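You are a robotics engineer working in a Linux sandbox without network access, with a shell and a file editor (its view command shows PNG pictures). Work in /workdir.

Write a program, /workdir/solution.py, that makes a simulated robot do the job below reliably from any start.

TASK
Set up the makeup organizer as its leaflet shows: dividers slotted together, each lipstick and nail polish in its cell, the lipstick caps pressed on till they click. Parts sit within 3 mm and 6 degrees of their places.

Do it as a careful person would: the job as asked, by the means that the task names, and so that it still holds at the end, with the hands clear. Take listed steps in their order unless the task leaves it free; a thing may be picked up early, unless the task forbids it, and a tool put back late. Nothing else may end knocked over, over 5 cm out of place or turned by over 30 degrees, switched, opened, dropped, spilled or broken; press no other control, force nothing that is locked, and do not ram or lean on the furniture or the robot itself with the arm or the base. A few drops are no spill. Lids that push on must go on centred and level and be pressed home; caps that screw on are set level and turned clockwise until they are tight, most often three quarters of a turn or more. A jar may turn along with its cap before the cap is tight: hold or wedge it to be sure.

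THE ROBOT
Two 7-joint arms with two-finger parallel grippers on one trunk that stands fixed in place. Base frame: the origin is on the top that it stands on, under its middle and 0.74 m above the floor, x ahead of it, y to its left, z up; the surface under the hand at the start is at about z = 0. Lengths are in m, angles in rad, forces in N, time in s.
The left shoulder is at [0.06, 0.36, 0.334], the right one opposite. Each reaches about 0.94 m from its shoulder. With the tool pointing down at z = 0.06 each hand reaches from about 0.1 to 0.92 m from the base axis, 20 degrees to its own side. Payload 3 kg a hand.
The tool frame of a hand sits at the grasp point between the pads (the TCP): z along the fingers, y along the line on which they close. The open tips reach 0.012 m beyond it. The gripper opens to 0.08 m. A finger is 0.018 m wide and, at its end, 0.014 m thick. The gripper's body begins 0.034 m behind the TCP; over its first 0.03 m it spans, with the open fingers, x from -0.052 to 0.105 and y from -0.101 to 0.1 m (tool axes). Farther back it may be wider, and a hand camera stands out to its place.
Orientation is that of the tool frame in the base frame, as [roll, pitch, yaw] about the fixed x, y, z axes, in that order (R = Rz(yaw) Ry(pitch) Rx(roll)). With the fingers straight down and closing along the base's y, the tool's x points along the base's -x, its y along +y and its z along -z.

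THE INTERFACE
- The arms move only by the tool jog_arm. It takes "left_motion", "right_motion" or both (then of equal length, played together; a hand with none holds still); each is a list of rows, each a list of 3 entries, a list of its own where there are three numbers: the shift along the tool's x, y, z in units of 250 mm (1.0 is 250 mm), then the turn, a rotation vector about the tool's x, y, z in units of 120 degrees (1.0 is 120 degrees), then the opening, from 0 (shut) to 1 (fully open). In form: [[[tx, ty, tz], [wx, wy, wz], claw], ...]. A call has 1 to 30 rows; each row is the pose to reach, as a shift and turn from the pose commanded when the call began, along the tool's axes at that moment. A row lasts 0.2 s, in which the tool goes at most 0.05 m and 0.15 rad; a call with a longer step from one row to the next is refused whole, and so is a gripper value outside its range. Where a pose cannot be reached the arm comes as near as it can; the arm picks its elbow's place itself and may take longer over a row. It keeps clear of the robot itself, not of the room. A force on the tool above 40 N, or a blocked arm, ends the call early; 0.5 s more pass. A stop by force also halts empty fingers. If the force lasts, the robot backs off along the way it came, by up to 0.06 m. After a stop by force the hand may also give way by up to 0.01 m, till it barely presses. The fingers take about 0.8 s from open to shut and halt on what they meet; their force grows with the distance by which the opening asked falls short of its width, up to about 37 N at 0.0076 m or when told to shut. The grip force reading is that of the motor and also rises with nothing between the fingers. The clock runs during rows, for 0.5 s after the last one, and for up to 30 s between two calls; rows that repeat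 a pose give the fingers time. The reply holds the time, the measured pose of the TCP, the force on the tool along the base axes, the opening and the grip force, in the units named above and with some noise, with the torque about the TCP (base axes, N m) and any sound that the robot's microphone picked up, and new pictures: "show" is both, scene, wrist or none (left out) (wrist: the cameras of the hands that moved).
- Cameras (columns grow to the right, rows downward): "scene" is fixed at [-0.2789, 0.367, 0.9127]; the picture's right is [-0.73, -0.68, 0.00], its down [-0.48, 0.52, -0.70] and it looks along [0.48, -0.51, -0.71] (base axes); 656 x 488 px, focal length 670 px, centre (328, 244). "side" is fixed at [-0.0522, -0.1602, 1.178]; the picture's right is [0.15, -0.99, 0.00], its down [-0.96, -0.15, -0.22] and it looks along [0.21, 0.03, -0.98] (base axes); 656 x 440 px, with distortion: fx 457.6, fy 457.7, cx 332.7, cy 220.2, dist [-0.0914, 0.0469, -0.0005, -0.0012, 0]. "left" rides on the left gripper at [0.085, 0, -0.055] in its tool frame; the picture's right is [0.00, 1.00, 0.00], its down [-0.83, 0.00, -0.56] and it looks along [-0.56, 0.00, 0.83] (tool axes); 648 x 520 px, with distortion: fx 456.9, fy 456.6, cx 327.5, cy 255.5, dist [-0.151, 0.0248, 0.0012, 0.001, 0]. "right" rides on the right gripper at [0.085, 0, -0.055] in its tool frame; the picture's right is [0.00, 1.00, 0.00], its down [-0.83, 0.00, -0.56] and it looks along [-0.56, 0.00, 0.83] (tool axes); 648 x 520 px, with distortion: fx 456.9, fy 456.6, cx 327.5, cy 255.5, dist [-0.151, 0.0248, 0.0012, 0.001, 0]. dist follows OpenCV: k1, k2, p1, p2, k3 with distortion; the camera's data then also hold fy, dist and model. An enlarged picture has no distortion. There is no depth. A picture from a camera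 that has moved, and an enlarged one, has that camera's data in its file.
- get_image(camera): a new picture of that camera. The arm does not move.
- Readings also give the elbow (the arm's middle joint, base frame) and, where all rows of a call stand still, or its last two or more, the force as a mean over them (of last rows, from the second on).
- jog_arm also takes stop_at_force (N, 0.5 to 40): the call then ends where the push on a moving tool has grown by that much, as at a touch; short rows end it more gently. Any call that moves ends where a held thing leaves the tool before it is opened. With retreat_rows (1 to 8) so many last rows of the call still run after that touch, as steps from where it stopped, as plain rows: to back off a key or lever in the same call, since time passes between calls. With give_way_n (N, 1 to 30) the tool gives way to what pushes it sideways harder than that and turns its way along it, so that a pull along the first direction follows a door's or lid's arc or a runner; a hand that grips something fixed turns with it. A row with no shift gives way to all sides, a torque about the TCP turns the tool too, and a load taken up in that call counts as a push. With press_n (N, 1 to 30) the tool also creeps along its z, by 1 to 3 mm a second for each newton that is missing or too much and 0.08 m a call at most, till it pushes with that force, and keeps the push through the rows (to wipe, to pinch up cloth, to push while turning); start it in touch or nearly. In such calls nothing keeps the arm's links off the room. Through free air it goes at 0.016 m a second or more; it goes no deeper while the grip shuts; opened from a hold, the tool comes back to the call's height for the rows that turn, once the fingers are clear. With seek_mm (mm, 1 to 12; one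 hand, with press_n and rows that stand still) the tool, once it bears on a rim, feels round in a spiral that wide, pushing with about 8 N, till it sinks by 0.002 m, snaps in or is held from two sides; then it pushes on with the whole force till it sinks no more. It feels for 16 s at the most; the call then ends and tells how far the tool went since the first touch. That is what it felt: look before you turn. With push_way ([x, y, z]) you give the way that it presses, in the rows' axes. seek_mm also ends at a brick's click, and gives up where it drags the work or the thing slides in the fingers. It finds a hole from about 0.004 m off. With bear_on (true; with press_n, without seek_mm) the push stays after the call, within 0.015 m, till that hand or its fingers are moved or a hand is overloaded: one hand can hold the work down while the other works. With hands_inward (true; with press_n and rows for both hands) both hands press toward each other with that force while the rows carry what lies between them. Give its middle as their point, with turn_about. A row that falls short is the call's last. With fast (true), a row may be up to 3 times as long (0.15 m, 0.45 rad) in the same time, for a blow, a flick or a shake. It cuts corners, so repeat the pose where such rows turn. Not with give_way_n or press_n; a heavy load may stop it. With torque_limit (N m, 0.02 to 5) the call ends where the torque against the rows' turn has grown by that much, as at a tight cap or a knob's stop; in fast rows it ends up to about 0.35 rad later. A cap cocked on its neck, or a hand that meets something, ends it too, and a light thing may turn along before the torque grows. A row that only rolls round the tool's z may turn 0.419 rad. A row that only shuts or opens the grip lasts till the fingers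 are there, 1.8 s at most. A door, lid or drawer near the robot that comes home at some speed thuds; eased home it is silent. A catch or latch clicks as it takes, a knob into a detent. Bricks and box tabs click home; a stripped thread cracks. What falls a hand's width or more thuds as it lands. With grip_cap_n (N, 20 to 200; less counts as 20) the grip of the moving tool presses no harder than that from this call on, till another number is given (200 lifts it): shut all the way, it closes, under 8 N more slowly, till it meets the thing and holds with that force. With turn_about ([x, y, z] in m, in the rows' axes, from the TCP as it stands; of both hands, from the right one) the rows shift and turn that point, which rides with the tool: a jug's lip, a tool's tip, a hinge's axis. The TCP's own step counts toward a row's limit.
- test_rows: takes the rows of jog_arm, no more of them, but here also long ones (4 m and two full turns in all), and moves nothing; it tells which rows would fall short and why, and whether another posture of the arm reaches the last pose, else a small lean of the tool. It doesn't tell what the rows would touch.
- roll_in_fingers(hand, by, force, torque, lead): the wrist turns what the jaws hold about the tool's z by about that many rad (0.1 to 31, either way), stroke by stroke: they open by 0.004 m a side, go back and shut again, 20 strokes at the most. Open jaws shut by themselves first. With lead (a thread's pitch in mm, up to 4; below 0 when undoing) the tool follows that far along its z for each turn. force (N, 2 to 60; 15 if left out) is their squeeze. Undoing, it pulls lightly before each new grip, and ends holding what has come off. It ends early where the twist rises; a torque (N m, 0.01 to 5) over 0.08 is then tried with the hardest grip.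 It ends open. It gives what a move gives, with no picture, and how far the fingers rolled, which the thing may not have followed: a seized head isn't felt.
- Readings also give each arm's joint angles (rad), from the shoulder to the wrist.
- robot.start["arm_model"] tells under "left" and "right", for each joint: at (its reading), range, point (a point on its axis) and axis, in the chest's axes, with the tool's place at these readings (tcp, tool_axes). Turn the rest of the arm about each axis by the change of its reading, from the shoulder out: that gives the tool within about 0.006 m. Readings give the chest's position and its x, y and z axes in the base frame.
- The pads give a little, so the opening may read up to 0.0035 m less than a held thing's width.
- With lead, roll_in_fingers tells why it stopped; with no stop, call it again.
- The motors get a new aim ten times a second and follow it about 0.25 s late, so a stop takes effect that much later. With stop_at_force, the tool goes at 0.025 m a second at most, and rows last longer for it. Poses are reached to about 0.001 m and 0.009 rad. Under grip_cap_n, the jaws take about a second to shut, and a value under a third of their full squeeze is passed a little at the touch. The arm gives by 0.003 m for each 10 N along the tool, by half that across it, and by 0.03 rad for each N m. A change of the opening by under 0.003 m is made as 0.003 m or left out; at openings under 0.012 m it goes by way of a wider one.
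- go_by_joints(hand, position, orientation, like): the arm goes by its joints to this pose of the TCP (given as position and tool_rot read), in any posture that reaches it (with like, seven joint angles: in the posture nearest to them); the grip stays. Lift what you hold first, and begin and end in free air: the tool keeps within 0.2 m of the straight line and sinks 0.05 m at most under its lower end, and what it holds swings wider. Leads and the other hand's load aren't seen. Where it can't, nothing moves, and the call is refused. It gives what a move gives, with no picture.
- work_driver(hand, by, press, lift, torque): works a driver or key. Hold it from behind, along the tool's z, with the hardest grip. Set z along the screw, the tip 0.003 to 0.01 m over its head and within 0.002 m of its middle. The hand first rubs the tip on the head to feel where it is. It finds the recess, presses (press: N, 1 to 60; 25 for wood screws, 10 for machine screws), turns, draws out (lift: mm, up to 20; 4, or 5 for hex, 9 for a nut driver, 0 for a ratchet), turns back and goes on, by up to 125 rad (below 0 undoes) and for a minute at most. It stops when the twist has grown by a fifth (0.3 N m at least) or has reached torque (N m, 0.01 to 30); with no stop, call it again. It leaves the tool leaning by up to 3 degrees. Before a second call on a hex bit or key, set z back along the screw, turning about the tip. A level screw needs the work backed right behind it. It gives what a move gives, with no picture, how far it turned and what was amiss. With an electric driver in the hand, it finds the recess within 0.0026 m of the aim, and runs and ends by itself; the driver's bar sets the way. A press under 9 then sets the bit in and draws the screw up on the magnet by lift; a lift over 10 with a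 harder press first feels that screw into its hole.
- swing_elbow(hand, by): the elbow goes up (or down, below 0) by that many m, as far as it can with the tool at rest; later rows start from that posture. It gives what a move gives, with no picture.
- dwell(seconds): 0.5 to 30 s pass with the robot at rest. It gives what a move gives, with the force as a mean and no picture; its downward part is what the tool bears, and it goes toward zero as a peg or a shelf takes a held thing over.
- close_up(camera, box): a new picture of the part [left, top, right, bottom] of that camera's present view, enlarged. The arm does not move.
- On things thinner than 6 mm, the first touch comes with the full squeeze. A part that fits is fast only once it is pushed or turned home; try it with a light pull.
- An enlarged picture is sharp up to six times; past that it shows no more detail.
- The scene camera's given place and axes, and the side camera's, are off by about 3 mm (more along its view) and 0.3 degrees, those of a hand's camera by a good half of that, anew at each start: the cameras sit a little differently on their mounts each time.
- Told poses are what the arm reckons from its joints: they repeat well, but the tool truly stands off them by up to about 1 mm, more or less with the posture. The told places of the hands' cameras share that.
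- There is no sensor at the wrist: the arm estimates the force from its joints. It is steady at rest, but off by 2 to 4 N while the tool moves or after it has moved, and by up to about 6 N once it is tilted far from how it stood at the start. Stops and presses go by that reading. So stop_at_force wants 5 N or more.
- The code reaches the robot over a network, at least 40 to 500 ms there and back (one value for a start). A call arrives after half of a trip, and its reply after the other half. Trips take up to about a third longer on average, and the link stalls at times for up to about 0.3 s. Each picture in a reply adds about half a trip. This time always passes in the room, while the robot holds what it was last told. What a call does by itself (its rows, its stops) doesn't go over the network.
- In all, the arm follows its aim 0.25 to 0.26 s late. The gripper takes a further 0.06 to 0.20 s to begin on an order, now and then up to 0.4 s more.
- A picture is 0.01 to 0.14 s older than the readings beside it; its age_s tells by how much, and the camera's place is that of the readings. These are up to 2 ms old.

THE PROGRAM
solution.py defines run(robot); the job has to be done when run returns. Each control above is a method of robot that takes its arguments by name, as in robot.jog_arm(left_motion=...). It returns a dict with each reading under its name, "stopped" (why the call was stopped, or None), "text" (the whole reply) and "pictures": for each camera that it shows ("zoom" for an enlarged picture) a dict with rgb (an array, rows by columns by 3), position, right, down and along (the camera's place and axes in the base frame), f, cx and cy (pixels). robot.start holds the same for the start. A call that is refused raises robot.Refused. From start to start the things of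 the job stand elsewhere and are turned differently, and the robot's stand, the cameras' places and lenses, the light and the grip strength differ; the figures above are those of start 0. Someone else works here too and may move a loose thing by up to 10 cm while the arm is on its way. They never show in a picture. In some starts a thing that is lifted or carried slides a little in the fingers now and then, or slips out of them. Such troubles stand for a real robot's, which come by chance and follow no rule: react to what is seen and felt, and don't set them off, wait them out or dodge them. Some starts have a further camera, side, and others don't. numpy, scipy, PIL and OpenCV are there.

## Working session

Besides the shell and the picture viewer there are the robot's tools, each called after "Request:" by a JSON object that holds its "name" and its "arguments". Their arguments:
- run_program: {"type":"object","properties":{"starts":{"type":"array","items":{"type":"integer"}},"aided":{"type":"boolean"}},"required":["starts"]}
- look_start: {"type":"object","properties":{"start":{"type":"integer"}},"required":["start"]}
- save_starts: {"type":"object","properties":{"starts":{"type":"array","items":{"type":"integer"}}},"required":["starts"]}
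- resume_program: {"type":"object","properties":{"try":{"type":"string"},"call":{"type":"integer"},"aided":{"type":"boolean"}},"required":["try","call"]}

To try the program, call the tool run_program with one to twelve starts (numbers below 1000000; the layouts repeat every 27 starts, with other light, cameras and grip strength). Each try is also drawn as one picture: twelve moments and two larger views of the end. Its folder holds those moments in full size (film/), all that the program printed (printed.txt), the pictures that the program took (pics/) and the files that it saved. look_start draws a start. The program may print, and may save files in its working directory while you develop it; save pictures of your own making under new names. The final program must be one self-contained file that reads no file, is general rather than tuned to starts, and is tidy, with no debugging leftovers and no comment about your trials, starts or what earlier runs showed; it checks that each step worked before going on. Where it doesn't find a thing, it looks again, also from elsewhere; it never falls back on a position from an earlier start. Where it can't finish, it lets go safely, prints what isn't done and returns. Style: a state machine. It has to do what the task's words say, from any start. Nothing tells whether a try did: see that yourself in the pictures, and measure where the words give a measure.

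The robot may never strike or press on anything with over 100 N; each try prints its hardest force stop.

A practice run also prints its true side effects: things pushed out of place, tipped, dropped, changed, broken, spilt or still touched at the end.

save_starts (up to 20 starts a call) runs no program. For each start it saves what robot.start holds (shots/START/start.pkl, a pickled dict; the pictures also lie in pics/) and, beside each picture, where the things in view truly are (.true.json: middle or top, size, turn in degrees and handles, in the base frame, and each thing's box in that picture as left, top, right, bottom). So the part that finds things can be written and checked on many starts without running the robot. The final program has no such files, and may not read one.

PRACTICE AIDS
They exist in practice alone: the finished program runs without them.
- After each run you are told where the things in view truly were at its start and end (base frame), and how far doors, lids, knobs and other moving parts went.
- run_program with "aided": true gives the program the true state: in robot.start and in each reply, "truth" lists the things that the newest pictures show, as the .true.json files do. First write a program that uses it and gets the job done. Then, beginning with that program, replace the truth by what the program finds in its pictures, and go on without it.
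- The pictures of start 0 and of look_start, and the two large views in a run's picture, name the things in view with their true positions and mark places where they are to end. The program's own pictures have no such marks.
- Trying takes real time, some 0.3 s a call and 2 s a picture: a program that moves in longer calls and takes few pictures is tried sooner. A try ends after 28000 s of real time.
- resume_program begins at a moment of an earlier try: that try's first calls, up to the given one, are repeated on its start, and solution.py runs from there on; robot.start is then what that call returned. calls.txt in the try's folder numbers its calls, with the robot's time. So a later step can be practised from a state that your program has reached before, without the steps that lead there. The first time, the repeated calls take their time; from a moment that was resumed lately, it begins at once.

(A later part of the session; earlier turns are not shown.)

```bash
cd /workdir/dev; cat src/d_things.py; cat t34.py; cat off.py; cat dbg.py
```

```text
# ---------------------------------------------------------------- the things and their shapes

MAT, RED, PINK, ORANGE, PURPLE, GOLD, BLACK, WOOD, DARK_WOOD, WHITE, LABEL = range(11)
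COLOURS = {RED: "red", PINK: "pink", ORANGE: "orange", PURPLE: "purple"}
LIPSTICK, CAPPED, POLISH, CAP = "lipstick", "capped lipstick", "nail polish", "lipstick cap"
LONG, SHORT, TRAY, RACK, LEAFLET = "long divider", "short divider", "tray", "rack", "leaflet"
VAGUE = -1.0
SEAT = {TRAY: 10.3 * MM, RACK: 8 * MM}


def block(x, y, z, material, rounding=0.0):
    """A box between these bounds with edges of this radius, in mm. The edges of a vague one are not measured."""
    bounds = np.sort([x, y, z]) * MM
    return (*bounds.mean(1), *np.diff(bounds)[:, 0] / 2, False, material, rounding * MM)


def barrel(radius, z, material, rounding=0.0):
    return block((-radius, radius), (-radius, radius), z, material)[:6] + (True, material, rounding * MM)


def spans(end, slots, width):
    """The stretches between -end and end that slots of this width leave."""
    bounds = [-end] + [slot + side * width / 2 for slot in slots for side in (-1, 1)] + [end]
    return list(zip(bounds[::2], bounds[1::2]))


class Shape:
    """Boxes and upright cylinders in a thing's own frame, whose origin is in the middle of its foot."""

    def __init__(self, solids):
        self.solids = table = np.array(solids, float)
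        self.centres, self.halves = table[:, :3], table[:, 3:6]
        self.round, self.materials, self.rounding = table[:, 6] > 0, table[:, 7].astype(int), table[:, 8]
        self.bounds = np.array([(self.centres - self.halves).min(0), (self.centres + self.halves).max(0)])
        self.middle = self.bounds.mean(0)
        self.radius = norm(self.bounds[1] - self.middle)
        self.spacing = max(5 * MM, self.radius / 15)
        self.skin = self.sample_skin(self.spacing)

    def sample_skin(self, spacing):
        found = []
        for centre, half, is_round in zip(self.centres, self.halves, self.round):
            steps = [np.linspace(-1, 1, math.ceil(2 * h / spacing) + 1) for h in half]
            grid = np.stack(np.meshgrid(*steps), -1).reshape(-1, 3)
            grid = grid[abs(grid).max(1) == 1]
            if is_round:
                grid[:, :2] = unit(grid[:, :2]) * abs(grid[:, :2]).max(1, keepdims=True)
            found.append(centre + grid * half)
        found = np.concatenate(found)
        return found[np.unique(np.round(found / (spacing / 2)), axis=0, return_index=True)[1]]

    def facets(self):
        """Points scattered all over the surface, with their outward normals and their materials."""
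        random, found = np.random.default_rng(0), []
        for eye in unit(random.normal(size=(150, 3))):
            rays = unit(random.uniform(*self.bounds, (3, 3)) - eye)
            depth, solid, face = self.cast(eye, rays)
            hit = np.isfinite(depth)
            points, solid, face = eye + rays[hit] * depth[hit, None], solid[hit], face[hit]
            axes = np.where((self.round[solid] & (face != Z))[:, None], (1, 1, 0), np.eye(3)[face])
            found.append((points, unit((points - self.centres[solid]) * axes), self.materials[solid]))
        return [np.concatenate(column) for column in zip(*found)]

    def lowest(self, rotation):
        """The height of the shape's lowest point over its origin when it is turned so."""
        reach = self.halves * abs(rotation[Z])
        sideways = np.where(self.round, norm(reach[:, :2]), reach[:, :2].sum(1))
        return (self.centres @ rotation[Z] - sideways - reach[:, Z]).min()

    def cast(self, eye, rays):
        """How far each ray goes till it meets the shape, the solid that it meets, and the axis of that face."""
        start = eye - self.centres
        rays = np.where(abs(rays) < 1e-9, 1e-9, rays)[:, None]
        middle, reach = -start / rays, self.halves / abs(rays)
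        if self.round.any():
            flat, sideways = start[self.round, :2], rays[..., :2]
            square = (sideways ** 2).sum(-1)
            closest = -(flat * sideways).sum(-1) / square
            chord = closest ** 2 - ((flat ** 2).sum(-1) - self.halves[self.round, 0] ** 2) / square
            middle[:, self.round, :2] = closest[..., None]
            reach[:, self.round, :2] = np.sqrt(np.maximum(chord, 0))[..., None]
        near = middle - reach
        enter = near.max(-1)
        enter[(enter >= (middle + reach).min(-1)) | (enter < 0)] = np.inf
        each, solid = np.arange(len(rays)), enter.argmin(1)
        return enter[each, solid], solid, near[each, solid].argmax(-1)

    def edges(self, eye, spacing):
        """Points on the edges and outlines that an eye might see, their directions, and the shifts that round them."""
        found = []

        def add_line(middle, axis, half, inset=(0, 0, 0)):
            count = max(1, round(2 * half / spacing))
            along = np.eye(3)[axis]
            points = middle + np.outer((np.arange(count) + 0.5) / count * 2 - 1, along) * half
            found.append((points, 0 * points + along, 0 * points + inset))

        for centre, half, is_round, radius in zip(self.centres, self.halves, self.round, self.rounding):
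            if radius >= 0 and is_round:
                angles = np.linspace(0, 2 * math.pi, max(8, round(2 * math.pi * half[X] / spacing)), endpoint=False)
                frames = rot(Z, angles)
                for side in (-1, 1):
                    points = centre + frames[..., X] * half[X] + (0, 0, side * half[Z])
                    found.append((points, frames[..., Y], 0 * points))
                    offset = (eye - centre)[:2]
                    if norm(offset) > 1.2 * half[X]:
                        angle = heading(offset) + side * math.acos(half[X] / norm(offset))
                        add_line(centre + rot(Z, angle)[:, X] * half[X], Z, half[Z])
            elif radius >= 0:
                for axis, first, second in itertools.product(range(3), (-1, 1), (-1, 1)):
                    corner = np.roll((0, first, second), axis)
                    sight = (eye - centre - corner * half) * abs(corner)
                    if radius == 0 or (sight * corner).min() < 0:
                        outward = unit(np.cross(sight, np.eye(3)[axis]))
                        inset = radius * (outward * np.sign(outward @ corner) - corner)
                        add_line(centre + corner * half, axis, half[axis] - radius, inset)
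        return [np.concatenate(column) for column in zip(*found)]


def tray_solids():
    """The label is on the front wall, at -y."""
    solids = [block((-82.3, 82.3), (-38.3, 38.3), (0, 10.3), WHITE, VAGUE),
              block((-40, 40), (-44.1, -43), (11.8, 28), LABEL)]
    for side in (-1, 1):
        solids += [block((-87, 87), (side * 38.3, side * 44), (3, 33), WHITE),
                   block((side * 82.3, side * 88), (-38.3, 38.3), (3, 33), WHITE)]
        solids += [block(x, (side * 34.1, side * 38.3), (10.3, 33), WHITE) for x in spans(82.3, (-40, 0, 40), 4.6)]
        solids += [block((side * 78.2, side * 82.3), y, (10.3, 33), WHITE) for y in spans(34.1, (-4,), 4.6)]
    return solids


@functools.lru_cache(maxsize=None)
def shape_of(kind, colour):
    """The shapes of the things. A bevel is a step between two solids."""
    if kind == LIPSTICK:
        return Shape([barrel(12, (0, 35.8), colour), barrel(9, (35.8, 54.8), GOLD), barrel(7.8, (54.8, 56), GOLD),
                      barrel(6.2, (56, 60), colour, VAGUE), barrel(5, (60, 64.8), colour, VAGUE)])
    if kind == CAPPED:
        return Shape([barrel(12, (0, 35.8), colour), barrel(12, (35.8, 69.5), GOLD), barrel(11.1, (69.5, 70.4), GOLD)])
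    if kind == POLISH:
        return Shape([block((-15.9, 15.9), (-15.9, 15.9), (0, 35.1), colour, 2.0), barrel(8.7, (35.1, 71.1), BLACK)])
    if kind == CAP:
        return Shape([barrel(12, (0, 33.7), GOLD), barrel(11.1, (33.7, 34.6), GOLD)])
    if kind == LONG:
        return Shape([block((-81.3, 81.3), (-2, 2), (1.2, 13.5), WOOD), block((-80.1, 80.1), (-2, 2), (0, 1.2), WOOD)]
                     + [block(x, (-2, 2), (13.5, 26.8), WOOD) for x in spans(81.3, (-40, 0, 40), 5.2)]
                     + [block(x, (-2, 2), (26.8, 28), WOOD) for x in spans(80.1, (-40, 0, 40), 7.6)])
    if kind == SHORT:
        return Shape([block((-37.3, 37.3), (-2, 2), (14.5, 28), WOOD)]
                     + [block(x, (-2, 2), (1.2, 14.5), WOOD) for x in spans(37.3, (-4,), 5.1)]
                     + [block(x, (-2, 2), (0, 1.2), WOOD) for x in spans(36.1, (-4,), 7.5)])
    if kind == TRAY:
        return Shape(tray_solids())
    if kind == LEAFLET:
        return Shape([block((0, 3), (-211, 211), (0, 297), WHITE)])
    return Shape([block((-33.7, 33.7), (-77.7, 77.7), (0, 8), DARK_WOOD)]
                 + [block((-33.7, 33.7), y, (8, 18), DARK_WOOD) for y in spans(77.7, (-60, -20, 20, 60), 6)])


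class Thing:
    """A thing of the job, and where it is believed to be.

    Its base is what it moves with: the tray, the rack, an arm, or None for the table. Its local pose is
    given in the base's frame, and is None while the thing is lost.
    """

    def __init__(self, kind, colour=None):
        self.colour = colour
        self.become(kind)
        self.base = self.local = self.hold = self.last_seen = None
        self.examined = False

    def become(self, kind):
        self.kind, self.shape = kind, shape_of(kind, self.colour)
        self.name = (COLOURS[self.colour] + " " if self.colour else "") + kind

    @property
    def pose(self):
        if self.base is None or self.local is None:
            return self.local
        return None if self.base.pose is None else self.base.pose @ self.local

    @pose.setter
    def pose(self, pose):
        self.local = pose if self.base is None else inverse(self.base.pose) @ pose

    def put_on(self, base, pose):
        self.base = base
        self.pose = pose

    def lose(self):
        self.last_seen = self.pose
        self.base = self.local = None

    @property
    def middle(self):
        return apply(self.pose, self.shape.middle)

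    @property
    def is_round(self):
        return self.kind in (LIPSTICK, CAPPED, CAP)

    @property
    def is_divider(self):
        return self.kind in (LONG, SHORT)

    @property
    def lies_flat(self):
        return self.is_divider and abs(self.pose[Z, Y]) > 0.7

    @property
    def stands(self):
        return abs(self.pose[Z, Z]) > 0.95

    def spun(self, degrees):
        """The thing's pose, turned about the vertical through its middle."""
        middle = shift(*self.middle)
        return [middle @ turn(Z, angle * DEG) @ inverse(middle) @ self.pose for angle in degrees]

    def resting_poses(self):
        """The thing's poses over the origin in all its turns: resting as it last did, or else as it usually does."""
        pose = turn(Y, 90 * DEG * (self.kind == CAP)) if self.last_seen is None else self.last_seen
        period = {LIPSTICK: 15, CAPPED: 15, CAP: 15, POLISH: 90}.get(self.kind, 360) if abs(pose[Z, Z]) > 0.95 else 360
        return [self.set_down(turn(Z, yaw * DEG) @ pose) for yaw in range(0, period, 15)]

    def set_down(self, orientation):
        rotation = orientation[:3, :3]
        middle = rotation @ self.shape.middle
        return make_pose((-middle[X], -middle[Y], -self.shape.lowest(rotation)), rotation)

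    def level(self):
        """Take the last traces of tilt and height out of the pose of a thing that nearly rests on its base."""
        up = self.local[Z, :3]
        axis = abs(up).argmax()
        rest = unit(up * (1, 1, 0)) if self.is_round and axis != Z else np.eye(3)[axis] * np.sign(up[axis])
        if self.kind == LEAFLET or up @ rest < math.cos(5 * DEG):
            return
        middle = shift(*self.shape.middle)
        local = self.local @ middle @ twist_pose(np.r_[0, 0, 0, np.cross(rest, up)]) @ inverse(middle)
        lift = local[Z, 3] + self.shape.lowest(local[:3, :3]) - (0 if self.base is None else SEAT[self.base.kind])
        if abs(lift) < 2.5 * MM:
            self.local = above(local, -lift)

    def with_riders(self, riders):
        """A stand-in that has the shape of this thing together with those that sit square on it."""
        whole, solids = Thing(self.kind), [self.shape.solids]
        for rider in riders:
            its, rotation = rider.shape.solids.copy(), np.eye(3) if rider.is_round else rider.local[:3, :3]
            its[:, :3], its[:, 3:6] = apply(rider.local, its[:, :3]), its[:, 3:6] @ abs(rotation).T
            solids.append(its)
        whole.shape = Shape(np.concatenate(solids))
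        return whole

    def distance(self, points):
        """How far points are from the thing's bounding box."""
        local = apply(inverse(self.pose), points)
        return norm(np.maximum(np.maximum(self.shape.bounds[0] - local, local - self.shape.bounds[1]), 0))

    @property
    def skin(self):
        return apply(self.pose, self.shape.skin)

    def balls(self):
        radius = max(0.3 * MM, self.shape.spacing - 6.5 * MM)
        return np.column_stack([self.skin, np.full(len(self.shape.skin), radius)])

    def gap_to(self, pose, balls):
        shape = self.shape
        return box_gap(np.stack([shape.centres - shape.halves, shape.centres + shape.halves], 1), pose, balls)

    def cast(self, eye, rays):
        """For unit rays in the base frame: the distance to the thing, its material there and the face's axis."""
        depth, material, face = np.full(len(rays), np.inf), np.zeros(len(rays), int), np.zeros(len(rays), int)
        offset = self.middle - eye
        near = offset @ offset - (rays @ offset) ** 2 < self.shape.radius ** 2
        if near.any():
            depth[near], solid, face[near] = self.shape.cast(apply(inverse(self.pose), eye),
                                                             rays[near] @ self.pose[:3, :3])
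            material[near] = self.shape.materials[solid]
        return depth, material, face


def cast_all(things, eye, rays):
    """What each ray meets first: the distance, the material and a number for the face."""
    depth = np.where(rays[:, Z] < -1e-6, -(eye[Z] + 2 * MM) / np.minimum(rays[:, Z], -1e-6), 10.0)
    material, face = np.full(len(rays), MAT), np.full(len(rays), -1)
    for index, thing in enumerate(things):
        its_depth, its_material, its_face = thing.cast(eye, rays)
        nearer = its_depth < depth
        depth[nearer], material[nearer] = its_depth[nearer], its_material[nearer]
        face[nearer] = 3 * index + its_face[nearer]
    return depth, material, face
# teleport the rest of the job from a saved state; optional random re-placement of one cap
from off import *
import multiprocessing as mp
def play(J,verbose=False,stop=None):
    T=J.table; out=[]
    for step in range(40):
        place=next((p for p in J.places if not p.is_done()),None)
        if place is None or (stop and stop()): return True,out
        placed=[p.occupant() for p in J.places]; things=[p for p in place.parts if p in T.parts and p not in placed]
        t0=time.time()
        try: pick,pl=J.next_pick(things,place)
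        except Setback as e: return False,out+[str(e)]
        th=pick.grasp.thing; arm=pick.reach.arm; P=J.planner(); J.picks[th]+=1
        put=pl and P.put_in(arm,pick.grasp,pl)
        if put:
            th.put_on(T.tray,pl.nearest_pose(th))
            if pl.kind==CAP: T.parts.remove(th); pl.lipstick.become(CAPPED)
            if verbose or pick.cost>4: out.append('%s %.1f'%(th.name[-8:],pick.cost))
        else:
            use,put=P.put_aside(arm,pick.grasp,pl)
            if put is None: return False,out+['no put']
            th.put_on(None,put.pose@pick.grasp.hold)
            out.append('%s%s %s w%.0f c%.1f/%.1f u%.1f up%.0f (%.0fs)'%('EARLY/CLEAR '*(pl is None),th.name[-8:],arm.name[0],pick.grasp.width*1e3,pick.cost,put.cost,use,th.pose[2,2],time.time()-t0))
    return False,out+['endless']
def first_state(run):
    for f in sorted(glob.glob('/workdir/runs/%s/s*.pkl'%run)):
        R=pickle.load(open(f,'rb'))
        if R['state']=='approach': return int(f[-8:-4])
def whole(run):
    J=job_at(run,first_state(run))
    for p in J.table.parts: p.examined=True
    if J.table.high[0]==0.69: J.table.high[0]=J.table.leaflet.skin[:,0].max()+0.05
    t0=time.time(); ok,out=play(J); return run,ok,'%.0fs'%(time.time()-t0),out
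if __name__=='__main__':
    with mp.Pool(2) as P:
        for r in P.imap(whole,sys.argv[1:]): print(*r,flush=True)
from t20 import *
from show import _load
_d=open('/workdir/dev/dbg.py').read(); exec(_d[_d.index('def _resume'):_d.index('_mh=Table')])
class Fake:
    Refused=KeyError
    def __init__(s,st): s.start={**START,**st}
def job_at(run,n):
    d=glob.glob('/workdir/runs/%s'%run)[0]
    R=pickle.load(open(d+'/s%04d.pkl'%n,'rb'))
    st=R.get('readings') or getpic(run,max(k for k in allpics(run) if k<=n))['state']
    J=Job(Fake({**st,**R['start']})); J.all=J.table.things; _resume(J,R); return J
def topview(J,f='/workdir/tmp/m.png',extra=()):
    im=np.full((1000,900,3),255,np.uint8); px=lambda p:(int(450-p[1]*1000*0.55+-100),int(900-p[0]*1000*1.1))
    px=lambda p:(int(380-p[1]*600),int(800-p[0]*600))
    for b in TRUNK: cv2.circle(im,px(b),int(b[3]*600),(200,200,200),1)
    for a in J.driver.arms:
        for b in a.balls(): cv2.circle(im,px(b),int(b[3]*600),(230,200,200),1)
    for t in J.table.known():
        for p in t.skin: cv2.circle(im,px(p),1,(0,0,0),-1)
    cv2.imwrite(f,im)


# ---- dev only
import pickle, time as _time, os, sys as _sys, builtins as _b, traceback as _tb
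np.set_printoptions(precision=3, suppress=True, linewidth=200)
_LOG=open('log.txt','w',buffering=1); _T0=_time.time()
def log(*a): _b.print(*a,file=_LOG)
def print(*a): log('>>',*a); (_b.print(*a) if str(a[0]).startswith(('setback','not done','END')) else None)
def short(r): return ' | '.join(l for l in r['text'].split('\n') if not l.startswith(('left_','right_','chest','time','left joints','right joints','truth','stops so far')))[:260]
def _mm(v): return '['+' '.join('%.1f'%(x*1e3) for x in v)+']'
def _tw(t): return _mm(t[:3])+'('+' '.join('%.2f'%(x/DEG) for x in t[3:])+')'
class Spy:
    def __init__(s, robot):
        s.r=robot; s.start=robot.start; s.Refused=robot.Refused; s.n=0; s.last=robot.start; s.truth=robot.start.get('truth'); s.tag=''; s.pic=None
    def __getattr__(s, name):
        def f(**kw):
            s.flush()
            try: r=getattr(s.r,name)(**kw)
            except s.Refused as e:
                log('  REFUSED',name,e); raise
            s.n+=1
            if r.get('truth'): s.truth=r['truth']
            if 'time' in r and name not in('get_image','close_up'):
                s.last=r
                h=kw.get('hand') or ('left' if 'left_motion' in kw else 'right')
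                extra=short(r)
                if extra or r['stopped'] or (name=='jog_arm' and s.tag not in('survey','calibrate')):
                    log('    #%d %.1f %s %s p%s F%s gap %.1f/%.0f %s'%(s.n,r['time'],name[:3],h[0],_mm(r[h+'_position']),r[h+'_ft_force'],r[h+'_finger_gap']*1e3,r[h+'_grasp_force'],extra))
            for c,p in r.get('pictures',{}).items():
                d={k:v for k,v in p.items() if k!='rgb'}
                d['png']=cv2.imencode('.png',p['rgb'][:,:,::-1])[1]
                d['camera']=kw.get('camera');d['truth']=r.get('truth');d['tag']=s.tag
                d['state']={k:v for k,v in s.last.items() if k.startswith(('left_','right_'))}
                d['n']=s.n; d['before']=s.model(); s.pic=d; log('    #%d picture'%s.n)
            return r
        return f
    def model(s):
        J=s.job; A=J.all; idx=lambda b: None if b is None else b.name if isinstance(b,Arm) else A.index(b); cp=lambda m: None if m is None else m.copy()
        return dict(high=J.table.high.copy(),things=[(idx(t.base),cp(t.local),dict(mouth=t.examined,kind=t.kind,hold=cp(t.hold),last_seen=cp(t.last_seen),gone=t not in J.table.things)) for t in A],
            arms={a.name:(a.mount_error.copy(),a.mat_tint,a.held_gap,a.opening) for a in J.driver.arms},
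            job=dict(place=J.place and J.places.index(J.place),arm=J.arm and J.arm.name,grasp=J.grasp and tuple(J.grasp._replace(thing=idx(J.grasp.thing))),
                     target=J.target and (J.target.cost,J.target.arm.name,J.target.pose,J.target.joints,J.target.way),aims={a.name:a.aim for a in J.driver.arms},cal={a.name:a.calibrated for a in J.driver.arms}))
    def flush(s):
        if s.pic: s.pic['after']=s.model(); pickle.dump(s.pic,open('p%04d.pkl'%s.pic['n'],'wb')); s.pic=None
def _vs_truth(th):
    c=[t for t in (SPY.truth or []) if t['name']==(th.name.replace('capped ','') if th.kind!=TRAY else 'makeup organizer')]
    if not c or th.pose is None: return ''
    mid=th.middle if th.kind!=CAPPED else apply(th.pose,(0,0,0.0325)); t=min(c,key=lambda t:norm(mid-t['centre']))
    return ' vs truth %s tilt %.0f/%s'%(_mm(mid-t['centre']),math.acos(min(1,th.pose[2,2]))/DEG,t.get('tilt'))
_lose=Thing.lose
def _lose2(s): log('      LOST',s.name); _lose(s)
Thing.lose=_lose2
_find=Table.find
def _find2(s,t,v):
    r=_find(s,t,v)
    if r and SPY.tag!='survey': log('      FOUND',t.name,_mm(t.middle),'up',t.pose[2,:3],_vs_truth(t))
    return r
Table.find=_find2
class Stop(BaseException): pass
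def _wrap(name):
    f=getattr(Job,name)
    def g(s):
        SPY.tag=name
        log('%s #%d [%.0fs] %s'%(name.upper(),SPY.n,SPY.last['time'],'%s %s tilt %.0f'%(s.grasp.thing.name,s.arm.name,tilt(s.target.pose)/DEG) if name in('approach','insert','set_down') else ''))
        SPY.flush(); pickle.dump(dict(state=name,model=SPY.model(),readings={k:v for k,v in SPY.last.items() if k.startswith(('left_','right_'))},start={k:v for k,v in SPY.start.items() if k in('arm_model','chest position')}),open('s%04d.pkl'%SPY.n,'wb'))
        HOOK(s,name)
        return f(s)
    g.__name__=name; setattr(Job,name,g)
for _n in STATES if 'STATES' in globals() else 'survey calibrate search choose approach take carry insert set_down check press recover finish inspect examine give_up check_seating'.split():
    if hasattr(Job,_n): _wrap(_n)
def HOOK(job,name):
    if job.setbacks.total()>=LIMIT: raise Stop
LIMIT=20; RESUME=None
def _load(T,A,arms,m):
    T.high=m.get('high',T.high)
    for n,a in arms.items(): a.mount_error,a.mat_tint,a.held_gap,a.opening=m['arms'][n]
    for t,(b,l,c) in zip(A,m['things']):
        t.base=None if b is None else arms[b] if isinstance(b,str) else A[b]; t.local=l
        if isinstance(b,str): arms[b].load=t
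        if isinstance(c,dict):
            t.become(c['kind']); t.examined=c.get('mouth',False); t.hold=c['hold']; t.last_seen=c['last_seen']
            if c['gone']: T.parts.remove(t)
def _resume(J,R):
    m=R['model']; arms={a.name:a for a in J.driver.arms}; _load(J.table,J.all,arms,m); j=m['job']
    J.place=None if j['place'] is None else J.places[j['place']]; J.arm=arms.get(j['arm'])
    if j['grasp']: J.grasp=Grasp(*j['grasp']); J.grasp=J.grasp._replace(thing=J.all[J.grasp.thing])
    if j['target']: t=j['target']; J.target=Reach(t[0],arms[t[1]],t[2],t[3],t[4] if len(t)>4 else UP)
    for n,a in arms.items(): a.aim=j['aims'][n]; a.calibrated=j['cal'][n]
    J.survey=getattr(J,R['state'])
_mh=Table.measure_held
def _mh2(s,th,v):
    global QUIET
    h=th.hold; QUIET=True; r=_mh(s,th,v); QUIET=False; t=twist_between(np.eye(4),th.local@inverse(h))
    log('      held %s s=%.2f %s%s%s'%(th.name,r,_tw(t),_vs_truth(th),' SLIP'*(th.hold is not h))); return r
Table.measure_held=_mh2
_me=Table.measure
def _me2(s,th,vs):
    p=th.pose; m=th.middle; r=_me(s,th,vs)
    if vs and SPY.tag not in('survey','calibrate') and _sys._getframe(1).f_code.co_name!='settle':
        log('      fit %s s=%.2f d%s(%.1f)%s'%(th.name,r,_mm(th.middle-m),Rotation.from_matrix(th.pose[:3,:3]@p[:3,:3].T).as_rotvec()[2]/DEG,_vs_truth(th)))
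    return r
Table.measure=_me2
_ms=Table.measure_seating
def _ms2(s,th,seat,vs):
    r=_ms(s,th,seat,vs); log('      seating %s s=%.2f %s%s'%(th.name,r,_tw(twist_between(seat,th.pose)),_vs_truth(th))); return r
Table.measure_seating=_ms2
_cal=calibrate
def calibrate(arm,views,table):
    r=_cal(arm,views,table); log('      cal',arm.name,len(views),'%.2f'%(r*1e3),_tw(twist_between(np.eye(4),arm.mount_error))); return r
_gbj=Driver.go_by_joints
def _gbj2(s,arm,j):
    r=_gbj(s,arm,j)
    if not r: log('      go_by_joints missed',arm.name,j,arm.joints-j,s.reply['stopped'])
    return r
Driver.go_by_joints=_gbj2
def run(robot):
    global SPY
    SPY=Spy(robot)
    if RESUME: SPY.start={**SPY.start,**RESUME['start']}; SPY.n=RESUME['n']
    job=SPY.job=Job(SPY); job.all=job.table.things
    if RESUME: _resume(job,RESUME)
    try: job.run()
    except Stop: print('END stopped by dev hook')
    except Exception: log(_tb.format_exc()); print('END crash',_tb.format_exc()[-300:])
    SPY.flush(); print('END t=%.0f real=%.0f setbacks=%d'%(SPY.last['time'],_time.time()-_T0,job.setbacks.total()))
    log('FINAL',[(pl.name,[round(x,1) for x in np.array(pl.miss(pl.occupant()))/(MM,DEG)]) for pl in job.places if pl.occupant()])
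```

```bash
cd /workdir/dev; cat src/a_geom.py src/b_arm.py
```

```text
"""Set up the makeup organizer: dividers, lipsticks, caps, nail polishes.

Lengths are in metres and angles in radians. A pose is a 4 x 4 matrix in the base frame.
"""
import collections
import contextlib
import functools
import itertools
import math

import cv2
import numpy as np
from scipy.spatial.transform import Rotation

MM = 0.001
DEG = math.pi / 180
X, Y, Z = 0, 1, 2
UP = np.array([0.0, 0.0, 1.0])
CIRCLE = np.radians(np.arange(0, 360, 15))


class Setback(Exception):
    """A step did not work; the job looks again and decides anew."""


# ---------------------------------------------------------------- geometry

def rot(axis, angle):
    """Rotation matrices about a coordinate axis, for one angle or an array of them."""
    angle = np.asarray(angle, float)
    cos, sin = np.cos(angle), np.sin(angle)
    i, j = (axis + 1) % 3, (axis + 2) % 3
    matrix = np.zeros(angle.shape + (3, 3))
    matrix[..., axis, axis] = 1
    matrix[..., i, i] = matrix[..., j, j] = cos
    matrix[..., j, i], matrix[..., i, j] = sin, -sin
    return matrix


def make_pose(position=(0, 0, 0), rotation=np.eye(3)):
    pose = np.eye(4)
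    pose[:3, :3], pose[:3, 3] = rotation, position
    return pose


def shift(x=0.0, y=0.0, z=0.0):
    return make_pose((x, y, z))


def turn(axis, angle):
    return make_pose(rotation=rot(axis, angle))


def inverse(pose):
    return make_pose(-pose[:3, :3].T @ pose[:3, 3], pose[:3, :3].T)


def apply(pose, points):
    return np.asarray(points, float) @ pose[:3, :3].T + pose[:3, 3]


def twist_pose(twist):
    """The pose for a shift and a rotation vector, given as six numbers."""
    return make_pose(twist[:3], Rotation.from_rotvec(twist[3:]).as_matrix())


def twist_between(start, end):
    """The shift and rotation vector from one pose to another, in the axes of the first."""
    step = inverse(start) @ end
    return np.concatenate([step[:3, 3], Rotation.from_matrix(step[:3, :3]).as_rotvec()])


def adjoint(pose):
    """The matrix that takes a small twist from a pose's own axes to those in which the pose is given."""
    rotation = pose[:3, :3]
    return np.block([[rotation, np.cross(pose[:3, 3], rotation.T).T], [np.zeros((3, 3)), rotation]])


def above(pose, height, way=UP):
    return shift(*way * height) @ pose


def line_between(start, end, step=0.02):
    """Poses along a straight move, without its start."""
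    twist = twist_between(start, end)
    count = max(1, math.ceil(max(norm(twist[:3]), 0.1 * norm(twist[3:])) / step))
    return [start @ twist_pose(twist * k / count) for k in range(1, count + 1)]


def norm(vector):
    return np.linalg.norm(vector, axis=-1)


def unit(vector):
    vector = np.asarray(vector, float)
    return vector / np.maximum(norm(vector), 1e-12)[..., None]


def wrap(angle, period=2 * math.pi):
    return (angle + period / 2) % period - period / 2


def heading(vector):
    return math.atan2(vector[Y], vector[X])


def flat_distance(pose, other):
    return norm(pose[:2, 3] - other[:2, 3])


TOOL_DOWN = turn(Y, math.pi)


# ---------------------------------------------------------------- the arms and what they may hit

UPPER_ARM = np.array([0.0825, 0, 0.316])
FOREARM = np.array([-0.0825, 0, 0.384])
WRIST_TO_TOOL = np.array([-0.088, 0, 0.207])
PARKED = np.array([-0.8, -0.3, 0.0, 2.35, 0.0, 1.09, -0.3])
READY = np.array([0.2, -0.35, 0.0, 2.4, 0.0, 1.09, 0.0])

# Balls that cover the right arm: link, centre in that link's frame, radius. The left arm mirrors it.
BALLS = np.array([
    (0, 0, 0, -0.30, 0.075), (0, -0.07, 0, -0.29, 0.08), (0, 0, 0, -0.24, 0.068), (0, 0, 0, -0.18, 0.06),
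    (0, 0, 0, -0.12, 0.06), (1, 0, -0.08, 0, 0.06), (1, 0, -0.03, 0, 0.062), (1, 0, -0.025, -0.07, 0.06),
    (2, 0, 0.03, 0, 0.062), (2, 0, 0.08, 0, 0.06), (2, 0, 0.025, 0.07, 0.06), (2, 0, 0, 0.12, 0.06),
    (2, 0, 0, 0.17, 0.06), (3, 0, 0, 0.216, 0.06), (3, 0.03, 0.015, 0.265, 0.055),
    (3, 0.0825, 0.06, 0.316, 0.055), (3, 0.0825, 0.02, 0.316, 0.055), (4, 0, -0.02, 0, 0.055),
    (4, 0, -0.06, 0, 0.055), (4, -0.06, -0.01, 0.05, 0.055), (4, -0.0825, 0, 0.1, 0.06),
    (5, 0, 0, -0.22, 0.06), (5, 0, 0.04, -0.175, 0.05), (5, 0, 0.078, -0.125, 0.036),
    (5, 0, 0.088, -0.07, 0.036), (5, 0, 0.075, 0, 0.055), (6, 0, 0, 0, 0.052), (6, -0.085, 0, 0.01, 0.048),
    (6, -0.085, 0, -0.035, 0.05), (7, 0, 0, -0.135, 0.048), (7, 0, 0.075, -0.088, 0.03),
    (7, 0, -0.075, -0.088, 0.03), (7, 0, 0, -0.08, 0.035), (7, 0, 0.078, -0.058, 0.027),
    (7, 0, -0.078, -0.058, 0.027), (7, 0.087, 0, -0.058, 0.025), (7, -0.025, 0.025, -0.07, 0.035),
    (7, -0.025, -0.025, -0.07, 0.035)])
BALL_LINK, BALL_CENTRE, BALL_RADIUS = BALLS[:, 0].astype(int), BALLS[:, 1:4], BALLS[:, 4]
OWN_PAIRS = np.array([(i, j) for i, j in itertools.combinations(range(len(BALLS)), 2)
                      if (BALL_LINK[i] <= 2 and BALL_LINK[j] >= 5) or (BALL_LINK[i] <= 3 and BALL_LINK[j] >= 6)
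                      or (BALL_LINK[i] == 5 and BALL_CENTRE[i, Z] < -0.1 and BALL_CENTRE[j, Z] > -0.1
                          and BALL_LINK[j] == 7)])
TRUNK = np.array([(0.015 - 0.225 * z, 0, z, 0.025) for z in np.arange(0.1, 0.76, 0.03)]
                 + [(x, 0, 0.08, 0.032) for x in (-0.09, -0.05, -0.01, 0.035)] + [(0, 0, 0.025, 0.05)]
                 + [(-0.14, y, 0.82, 0.07) for y in (-0.05, 0, 0.05)])
# The robot keeps an arm further from its own foot, and from all below the other shoulder, than from the other links.
OWN_BERTH = BALL_RADIUS + 0.013 * ((BALL_LINK == 0) & (BALL_CENTRE[:, Z] < -0.2))
OTHER_BERTH = BALL_RADIUS + np.where(BALL_LINK == 0, 0.023, 0.008)
ABOVE_THINGS, ABOVE_LEAFLET = 0.07, 0.27
ARM_MARGIN = 0.012
HAND_MARGIN = 0.022
JOINT_WEIGHTS = np.array([1, 1, 1, 1, 0.6, 0.6, 0.3])
FULL_OPENING = 0.08


def hand_boxes(opening):
    """The lowest and highest corners of boxes that cover a hand, in its tool frame."""
    half = opening / 2
    return np.array([
        [(-0.032, -0.102, -0.125), (0.032, 0.102, -0.034)],
        [(-0.045, -0.045, -0.21), (0.045, 0.045, -0.1)],
        [(-0.052, -0.05, -0.1), (-0.03, 0.05, -0.043)],
        [(0.03, -0.018, -0.09), (0.09, 0.018, -0.046)],
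        [(0.09, -0.018, -0.09), (0.104, 0.018, -0.055)],
        [(-0.009, half, -0.008), (0.009, half + 0.0145, 0.012)],
        [(-0.009, -half - 0.0145, -0.008), (0.009, -half, 0.012)],
        [(-0.0105, half, -0.034), (0.0105, half + 0.026, -0.008)],
        [(-0.0105, -half - 0.026, -0.034), (0.0105, -half, -0.008)]])


def box_corners(boxes):
    picks = np.array(list(itertools.product((0, 1), repeat=3)))
    return boxes[:, picks, np.arange(3)].reshape(-1, 3)


def box_gap(boxes, pose, balls):
    """The least distance between boxes that ride on a pose and balls (x, y, z, radius)."""
    local = (balls[:, :3] - pose[:3, 3]) @ pose[:3, :3]
    near = ((local > boxes[:, 0].min(0) - 0.04 - balls[:, 3:]) & (local < boxes[:, 1].max(0) + 0.04 + balls[:, 3:])).all(1)
    if not near.any():
        return 0.04
    local = local[near, None]
    beyond = np.maximum(boxes[:, 0] - local, local - boxes[:, 1])
    distance = norm(np.maximum(beyond, 0)) + np.minimum(beyond.max(-1), 0)
    return min(0.04, (distance - balls[near, 3:]).min())


class Arm:
    """One arm's kinematics, and what it was last told."""

    def __init__(self, name, start):
        model = start["arm_model"][name]
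        self.name = name
        self.shoulder = np.array(start["chest position"]) + model["point"][0]
        self.mirror = np.array([1.0, np.sign(model["axis"][0][Z]), 1.0])
        self.limits = np.array(model["range"])
        self.joints = self.pose = self.aim = self.force = self.gap = None
        self.opening = FULL_OPENING
        self.load = self.held_gap = None
        self.mount_error = np.eye(4)
        self.calibrated = False
        self.mat_tint = None

    def read(self, reply):
        name = self.name
        self.joints = np.array(reply[name + "_joint angles"])
        self.pose = make_pose(reply[name + "_position"],
                              Rotation.from_euler("xyz", reply[name + "_tool_rot"]).as_matrix())
        self.force = np.array(reply[name + "_ft_force"])
        self.gap = reply[name + "_finger_gap"]

    @staticmethod
    def chain(joints):
        """Origins and axes of the links of a right arm, about its shoulder."""
        axes = [np.broadcast_to(np.eye(3), joints.shape[:-1] + (3, 3))]
        for k in range(7):
            axes.append(axes[-1] @ rot(Y if k % 2 else Z, joints[..., k]))
        elbow = axes[3] @ UPPER_ARM
        wrist = elbow + axes[4] @ FOREARM
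        return [0 * elbow] * 4 + [elbow, wrist, wrist, wrist + axes[6] @ WRIST_TO_TOOL], axes

    def to_chain(self, pose):
        return (pose[:3, 3] - self.shoulder) * self.mirror, pose[:3, :3] * np.outer(self.mirror, self.mirror)

    def tool_at(self, joints):
        origins, axes = self.chain(joints)
        poses = np.tile(np.eye(4), joints.shape[:-1] + (1, 1))
        poses[..., :3, :3] = axes[7] * np.outer(self.mirror, self.mirror)
        poses[..., :3, 3] = origins[7] * self.mirror + self.shoulder
        return poses

    def ball_centres(self, joints):
        origins, axes = self.chain(joints)
        origins, axes = np.stack(origins, -2)[..., BALL_LINK, :], np.stack(axes, -3)[..., BALL_LINK, :, :]
        return (origins + (axes @ BALL_CENTRE[:, :, None])[..., 0]) * self.mirror + self.shoulder

    def balls(self, joints=None):
        return np.column_stack([self.ball_centres(self.joints if joints is None else joints), BALL_RADIUS])

    def joint_room(self, joints):
        return np.minimum(joints - self.limits[:, 0], self.limits[:, 1] - joints).min(-1)

    def postures(self, pose):
        """The joint angles that reach a pose, for a sweep of the last joint."""
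        position, rotation = self.to_chain(pose)
        q7 = np.arange(self.limits[6, 0], self.limits[6, 1], 0.04)
        hand = rotation @ rot(Z, -q7)
        wrist = position - hand @ WRIST_TO_TOOL
        upper, fore = norm(UPPER_ARM), norm(FOREARM)
        bend = (norm(wrist) ** 2 - upper ** 2 - fore ** 2) / (2 * upper * fore)
        q4 = (np.arccos(np.clip(bend, -1, 1)) + math.atan2(UPPER_ARM[X], UPPER_ARM[Z])
              - math.atan2(FOREARM[X], FOREARM[Z]))
        in_forearm = rot(Y, -q4) @ UPPER_ARM + FOREARM
        in_hand = np.einsum("nji,nj->ni", hand, wrist)
        sine = -in_hand[:, Y] / in_forearm[:, X]
        valid = (abs(bend) < 1) & (abs(sine) < 1)
        hand, q4, q7, in_forearm, in_hand, sine = (a[valid] for a in (hand, q4, q7, in_forearm, in_hand, sine))
        found = []
        for q5 in (np.arcsin(sine), wrap(math.pi - np.arcsin(sine))):
            q6 = wrap(np.arctan2(in_forearm[:, X] * np.cos(q5), in_forearm[:, Z])
                      - np.arctan2(in_hand[:, X], in_hand[:, Z]))
            axes = hand @ rot(Y, -q6) @ rot(Z, -q5) @ rot(Y, -q4)
            q1 = np.arctan2(axes[:, Y, Z], axes[:, X, Z])
            q2 = np.arccos(np.clip(axes[:, Z, Z], -1, 1))
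            q3 = np.arctan2(axes[:, Z, Y], -axes[:, Z, X])
            found.append(np.column_stack([q1, q2, q3, q4, q5, q6, q7]))
            found.append(np.column_stack([wrap(q1 + math.pi), -q2, wrap(q3 + math.pi), q4, q5, q6, q7]))
        found = np.concatenate(found)
        return found[self.joint_room(found) > 0]

    def follow(self, joints, pose):
        """The least change of these postures that brings the tool to a nearby pose, and which got there."""
        position, rotation = self.to_chain(pose)
        for _ in range(4):
            origins, axes = self.chain(joints)
            error = np.hstack([position - origins[7],
                               Rotation.from_matrix(rotation @ axes[7].transpose(0, 2, 1)).as_rotvec()])
            lines = np.stack([axes[k + 1][..., Y if k % 2 else Z] for k in range(7)], 1)
            levers = origins[7][:, None] - np.stack(origins[1:], 1)
            jacobian = np.concatenate([np.cross(lines, levers), lines], 2)
            normal = jacobian.transpose(0, 2, 1) @ jacobian + 1e-5 * np.eye(6)
            joints = joints + (jacobian @ np.linalg.solve(normal, error[..., None]))[..., 0]
        return joints, norm(error) < 0.002

    def strain(self, joints):
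        """How awkward postures are: twisted, stretched or near the end of a joint's range."""
        return (0.4 * abs(joints[..., 2]) + 0.4 * abs(joints[..., 4]) + 0.08 * abs(joints[..., 6] + 0.4)
                + 6 * np.maximum(0.25 - self.joint_room(joints), 0) + 1.5 * np.maximum(1.2 - joints[..., 3], 0)
                + 2 * np.maximum(0.35 - joints[..., 5], 0) + 1.5 * np.maximum(abs(joints[..., 0]) - 1.9, 0))

    def is_near(self, joints, distance):
        """Whether all links are within a distance of where they are in a posture."""
        return norm(self.ball_centres(joints) - self.ball_centres(self.joints)).max() < distance


class Room:
    """Distances between the robot and everything else."""

    def __init__(self, arms, table):
        self.arms, self.table = arms, table

    def other(self, arm):
        return next(a for a in self.arms if a is not arm)

    @property
    def floor(self):
        """How low a hand may go: it stays high until the leaflet has been found."""
        return ABOVE_LEAFLET if self.table.leaflet.pose is None else 0.0

    def obstacles(self, *but):
        """The trunk, the arms' feet and the surfaces of all things that are not in a hand, as balls."""
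        fixed = np.concatenate([TRUNK] + [arm.balls()[BALL_LINK == 0] for arm in self.arms]) + (0, 0, 0, 6 * MM)
        return np.concatenate([fixed] + [thing.balls() for thing in self.table.known(*but)
                                         if thing.base not in self.arms])

    def hand_gap(self, pose, opening, balls):
        """The least distance of a hand from the balls and the edge of the work space."""
        boxes = hand_boxes(opening)
        corners = apply(pose, box_corners(boxes))
        return min(box_gap(boxes, pose, balls), self.table.inside(corners).min())

    def hand_height(self, pose, opening):
        return apply(pose, box_corners(hand_boxes(opening)))[:, Z].min() - self.floor

    def arm_gap(self, arm, joints, other_joints=None):
        """For each posture, the least distance of the links from the robot itself and from the room."""
        centres = arm.ball_centres(joints)
        first, second = OWN_PAIRS.T
        gaps = [norm(centres[:, first] - centres[:, second]) - OWN_BERTH[first] - OWN_BERTH[second]]
        centres, radii = centres[:, BALL_LINK >= 2], BALL_RADIUS[BALL_LINK >= 2]
        links = BALL_LINK[BALL_LINK >= 2] < 7
        balls = np.concatenate([TRUNK + (0, 0, 0, 8 * MM), self.other(arm).balls(other_joints)])
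        balls[len(TRUNK):, 3] = OTHER_BERTH
        flat = centres.reshape(-1, 3)
        squares = (flat ** 2).sum(1)[:, None] + (balls[:, :3] ** 2).sum(1) - 2 * flat @ balls[:, :3].T
        gaps.append((np.sqrt(np.maximum(squares, 0)) - balls[:, 3]).min(1).reshape(len(joints), -1) - radii)
        lowest = np.maximum(ABOVE_THINGS, self.floor * (centres[:, links, X] > 0.3))
        gaps.append(centres[:, links, Z] - radii[links] - lowest)
        gaps.append(self.table.inside(centres) - radii + 0.015)
        if self.table.leaflet.pose is not None:
            gaps.append(self.table.leaflet.distance(centres[:, links]) - radii[links] - 0.005)
        return np.concatenate(gaps, 1).min(1)

    def best_posture(self, arm, poses, other_joints=PARKED, shun=()):
        """The easiest way for an arm to run straight through the poses: (cost, first joints) or None.

        The last pose is the tightest, so the search begins there and works back.
        """
        joints = arm.postures(poses[-1])
        cost = arm.strain(joints)
        order = np.argsort(cost)[arm.joint_room(joints[np.argsort(cost)]) > 0.04]
        if not len(order):
            return None
        joints, cost = joints[order], cost[order]
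        gap = self.arm_gap(arm, joints, other_joints)
        keep = np.flatnonzero(gap > ARM_MARGIN)
        keep = keep[::max(1, len(keep) // 24)]
        joints, cost, gap = joints[keep], cost[keep], gap[keep]
        for later, earlier in zip(poses[:0:-1], poses[-2::-1]):
            for pose in line_between(later, earlier, 0.04):
                if not len(joints):
                    return None
                moved, arrived = arm.follow(joints, pose)
                gap = np.minimum(gap, self.arm_gap(arm, moved, other_joints))
                keep = (arrived & (gap > ARM_MARGIN) & (arm.joint_room(moved) > 0.03)
                        & (abs(moved - joints).max(1) < 0.6))
                joints, cost, gap = moved[keep], np.maximum(cost, arm.strain(moved))[keep], gap[keep]
        cost = cost + 40 * np.maximum(0.04 - gap, 0)
        shun = [bad for name, bad in shun if name == arm.name]
        failures = sum(norm(twist_between(arm.tool_at(bad), poses[0]) * np.repeat([1, 0.1], 3)) < 0.03 for bad in shun)
        cost += failures if failures < 3 else np.inf
        for bad in shun:
            cost[abs(joints - bad).max(1) < 0.25] = np.inf
        if not np.isfinite(cost).any():
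            return None
        return cost.min(), joints[cost.argmin()]


class Route:
    """A search for a way through free air from where an arm is to a posture. Each attempt gives another way."""

    def __init__(self, room, arm, goal, attempt):
        self.room, self.arm, self.attempt = room, arm, attempt
        self.balls = room.obstacles()
        self.ends = np.array([arm.joints, goal])
        poses = [arm.tool_at(joints) for joints in self.ends]
        self.end_places = np.array([pose[:3, 3] for pose in poses])
        self.end_arm_gaps = room.arm_gap(arm, self.ends)
        self.end_hand_gaps = np.array([self.hand_gap(pose) for pose in poses])

    def hand_gap(self, pose):
        load, opening = self.arm.load, max(self.arm.opening, self.arm.gap)
        gap = min(self.room.hand_gap(pose, opening, self.balls), self.room.hand_height(pose, opening) - 0.03)
        return gap if load is None else min(gap, load.gap_to(pose @ load.local, self.balls))

    def is_clear(self, start, end):
        """Whether the arm can go between two postures with all joints turning evenly.

        Only near the two ends of the route may it come as close to anything as it is there.
        """
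        count = max(3, math.ceil(abs(end - start).max() / 0.04))
        joints = np.linspace(start, end, count)
        needed = (self.end_arm_gaps + 0.01 * norm(joints[:, None] - self.ends)).min(1)
        if (self.room.arm_gap(self.arm, joints) < np.minimum(needed, ARM_MARGIN + 0.005) - 0.002).any():
            return False
        poses = self.arm.tool_at(joints)
        places = poses[:, :3, 3]
        if places[:, Z].min() < min(places[0, Z], places[-1, Z]) - 0.035:
            return False
        needed = (self.end_hand_gaps + 0.15 * norm(places[:, None] - self.end_places)).min(1)
        return all(self.hand_gap(pose) > min(least, HAND_MARGIN) - 0.002 for pose, least in zip(poses, needed))

    def raised(self, joints):
        """A posture and those that bring the hand straight up from it."""
        arm, chain = self.arm, [joints]
        for rise in (0.03, 0.05, 0.07):
            higher, arrived = arm.follow(chain[-1][None], shift(z=rise) @ arm.tool_at(chain[-1]))
            if not (arrived[0] and arm.joint_room(higher[0]) > 0.02 and self.is_clear(chain[-1], higher[0])):
                break
            chain.append(higher[0])
        return chain

    def steps(self):
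        """The postures to go through, each a short way from the last, or None. A load is kept low."""
        corners = self.find()
        if corners is None:
            return None
        path, stride = [self.ends[0]], (0.9, 0.6, 1.4)[self.attempt % 3]
        for corner in corners:
            count = math.ceil(norm((corner - path[-1]) * JOINT_WEIGHTS) / stride)
            path += list(np.linspace(path[-1], corner, count + 1)[1:])
        for k in 2 * list(range(1, len(path) - 1)) if self.arm.load and not self.attempt else ():
            path[k] = self.lowered(*path[k - 1:k + 2])
        return path[1:]

    def lowered(self, before, joints, after):
        pose = self.arm.tool_at(joints)
        excess = pose[Z, 3] - self.end_places[:, Z].min()
        for share in (1, 0.6, 0.3) if excess > 0.01 else ():
            (lower,), (arrived,) = self.arm.follow(joints[None], above(pose, -share * excess))
            if (arrived and self.arm.strain(lower) < self.arm.strain(joints) + 0.3
                    and self.is_clear(before, lower) and self.is_clear(lower, after)):
                return lower
        return joints

    def find(self):
        start, goal = self.ends
        if self.attempt > 1 and self.is_clear(start, READY) and self.is_clear(READY, goal):
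            return [READY, goal]
        if self.is_clear(start, goal):
            return [goal]
        trees = [[(joints, k - 1) for k, joints in enumerate(self.raised(end))] for end in self.ends]
        random, limits = np.random.default_rng(self.attempt), self.arm.limits
        grown = trees
        for count in range(500):
            for tree in grown:
                facing = trees[tree is trees[0]]
                nearest = self.nearest(facing, tree[-1][0])
                if self.is_clear(tree[-1][0], facing[nearest][0]):
                    path = self.branch(tree, len(tree) - 1)[::-1] + self.branch(facing, nearest)
                    return self.shorten(path if tree is trees[0] else path[::-1])
            middle = (READY, start, goal, start + (goal - start) * random.random())[count % 4]
            aim = np.clip(middle + random.normal(0, min(0.02 * count, 0.7), 7), *(limits + (0.1, -0.1)).T)
            grown = [tree for tree in trees if self.grow(tree, aim)]
        return None

    def grow(self, tree, aim):
        nearest = self.nearest(tree, aim)
        origin = tree[nearest][0]
        for reach in (1.2, 0.4):
            joints = origin + (aim - origin) * min(1, reach / max(norm(aim - origin), 1e-6))
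            if self.arm.tool_at(joints)[Z, 3] > 0.15 and self.is_clear(origin, joints):
                tree.append((joints, nearest))
                return True
        return False

    @staticmethod
    def nearest(tree, joints):
        return int(norm((np.array([node[0] for node in tree]) - joints) * JOINT_WEIGHTS).argmin())

    @staticmethod
    def branch(tree, index):
        found = []
        while index >= 0:
            joints, index = tree[index]
            found.append(joints)
        return found

    def shorten(self, path):
        kept, index = [], 0
        while index < len(path) - 1:
            index = next((k for k in range(len(path) - 1, index + 1, -1) if self.is_clear(path[index], path[k])),
                         index + 1)
            kept.append(path[index])
        return kept
```

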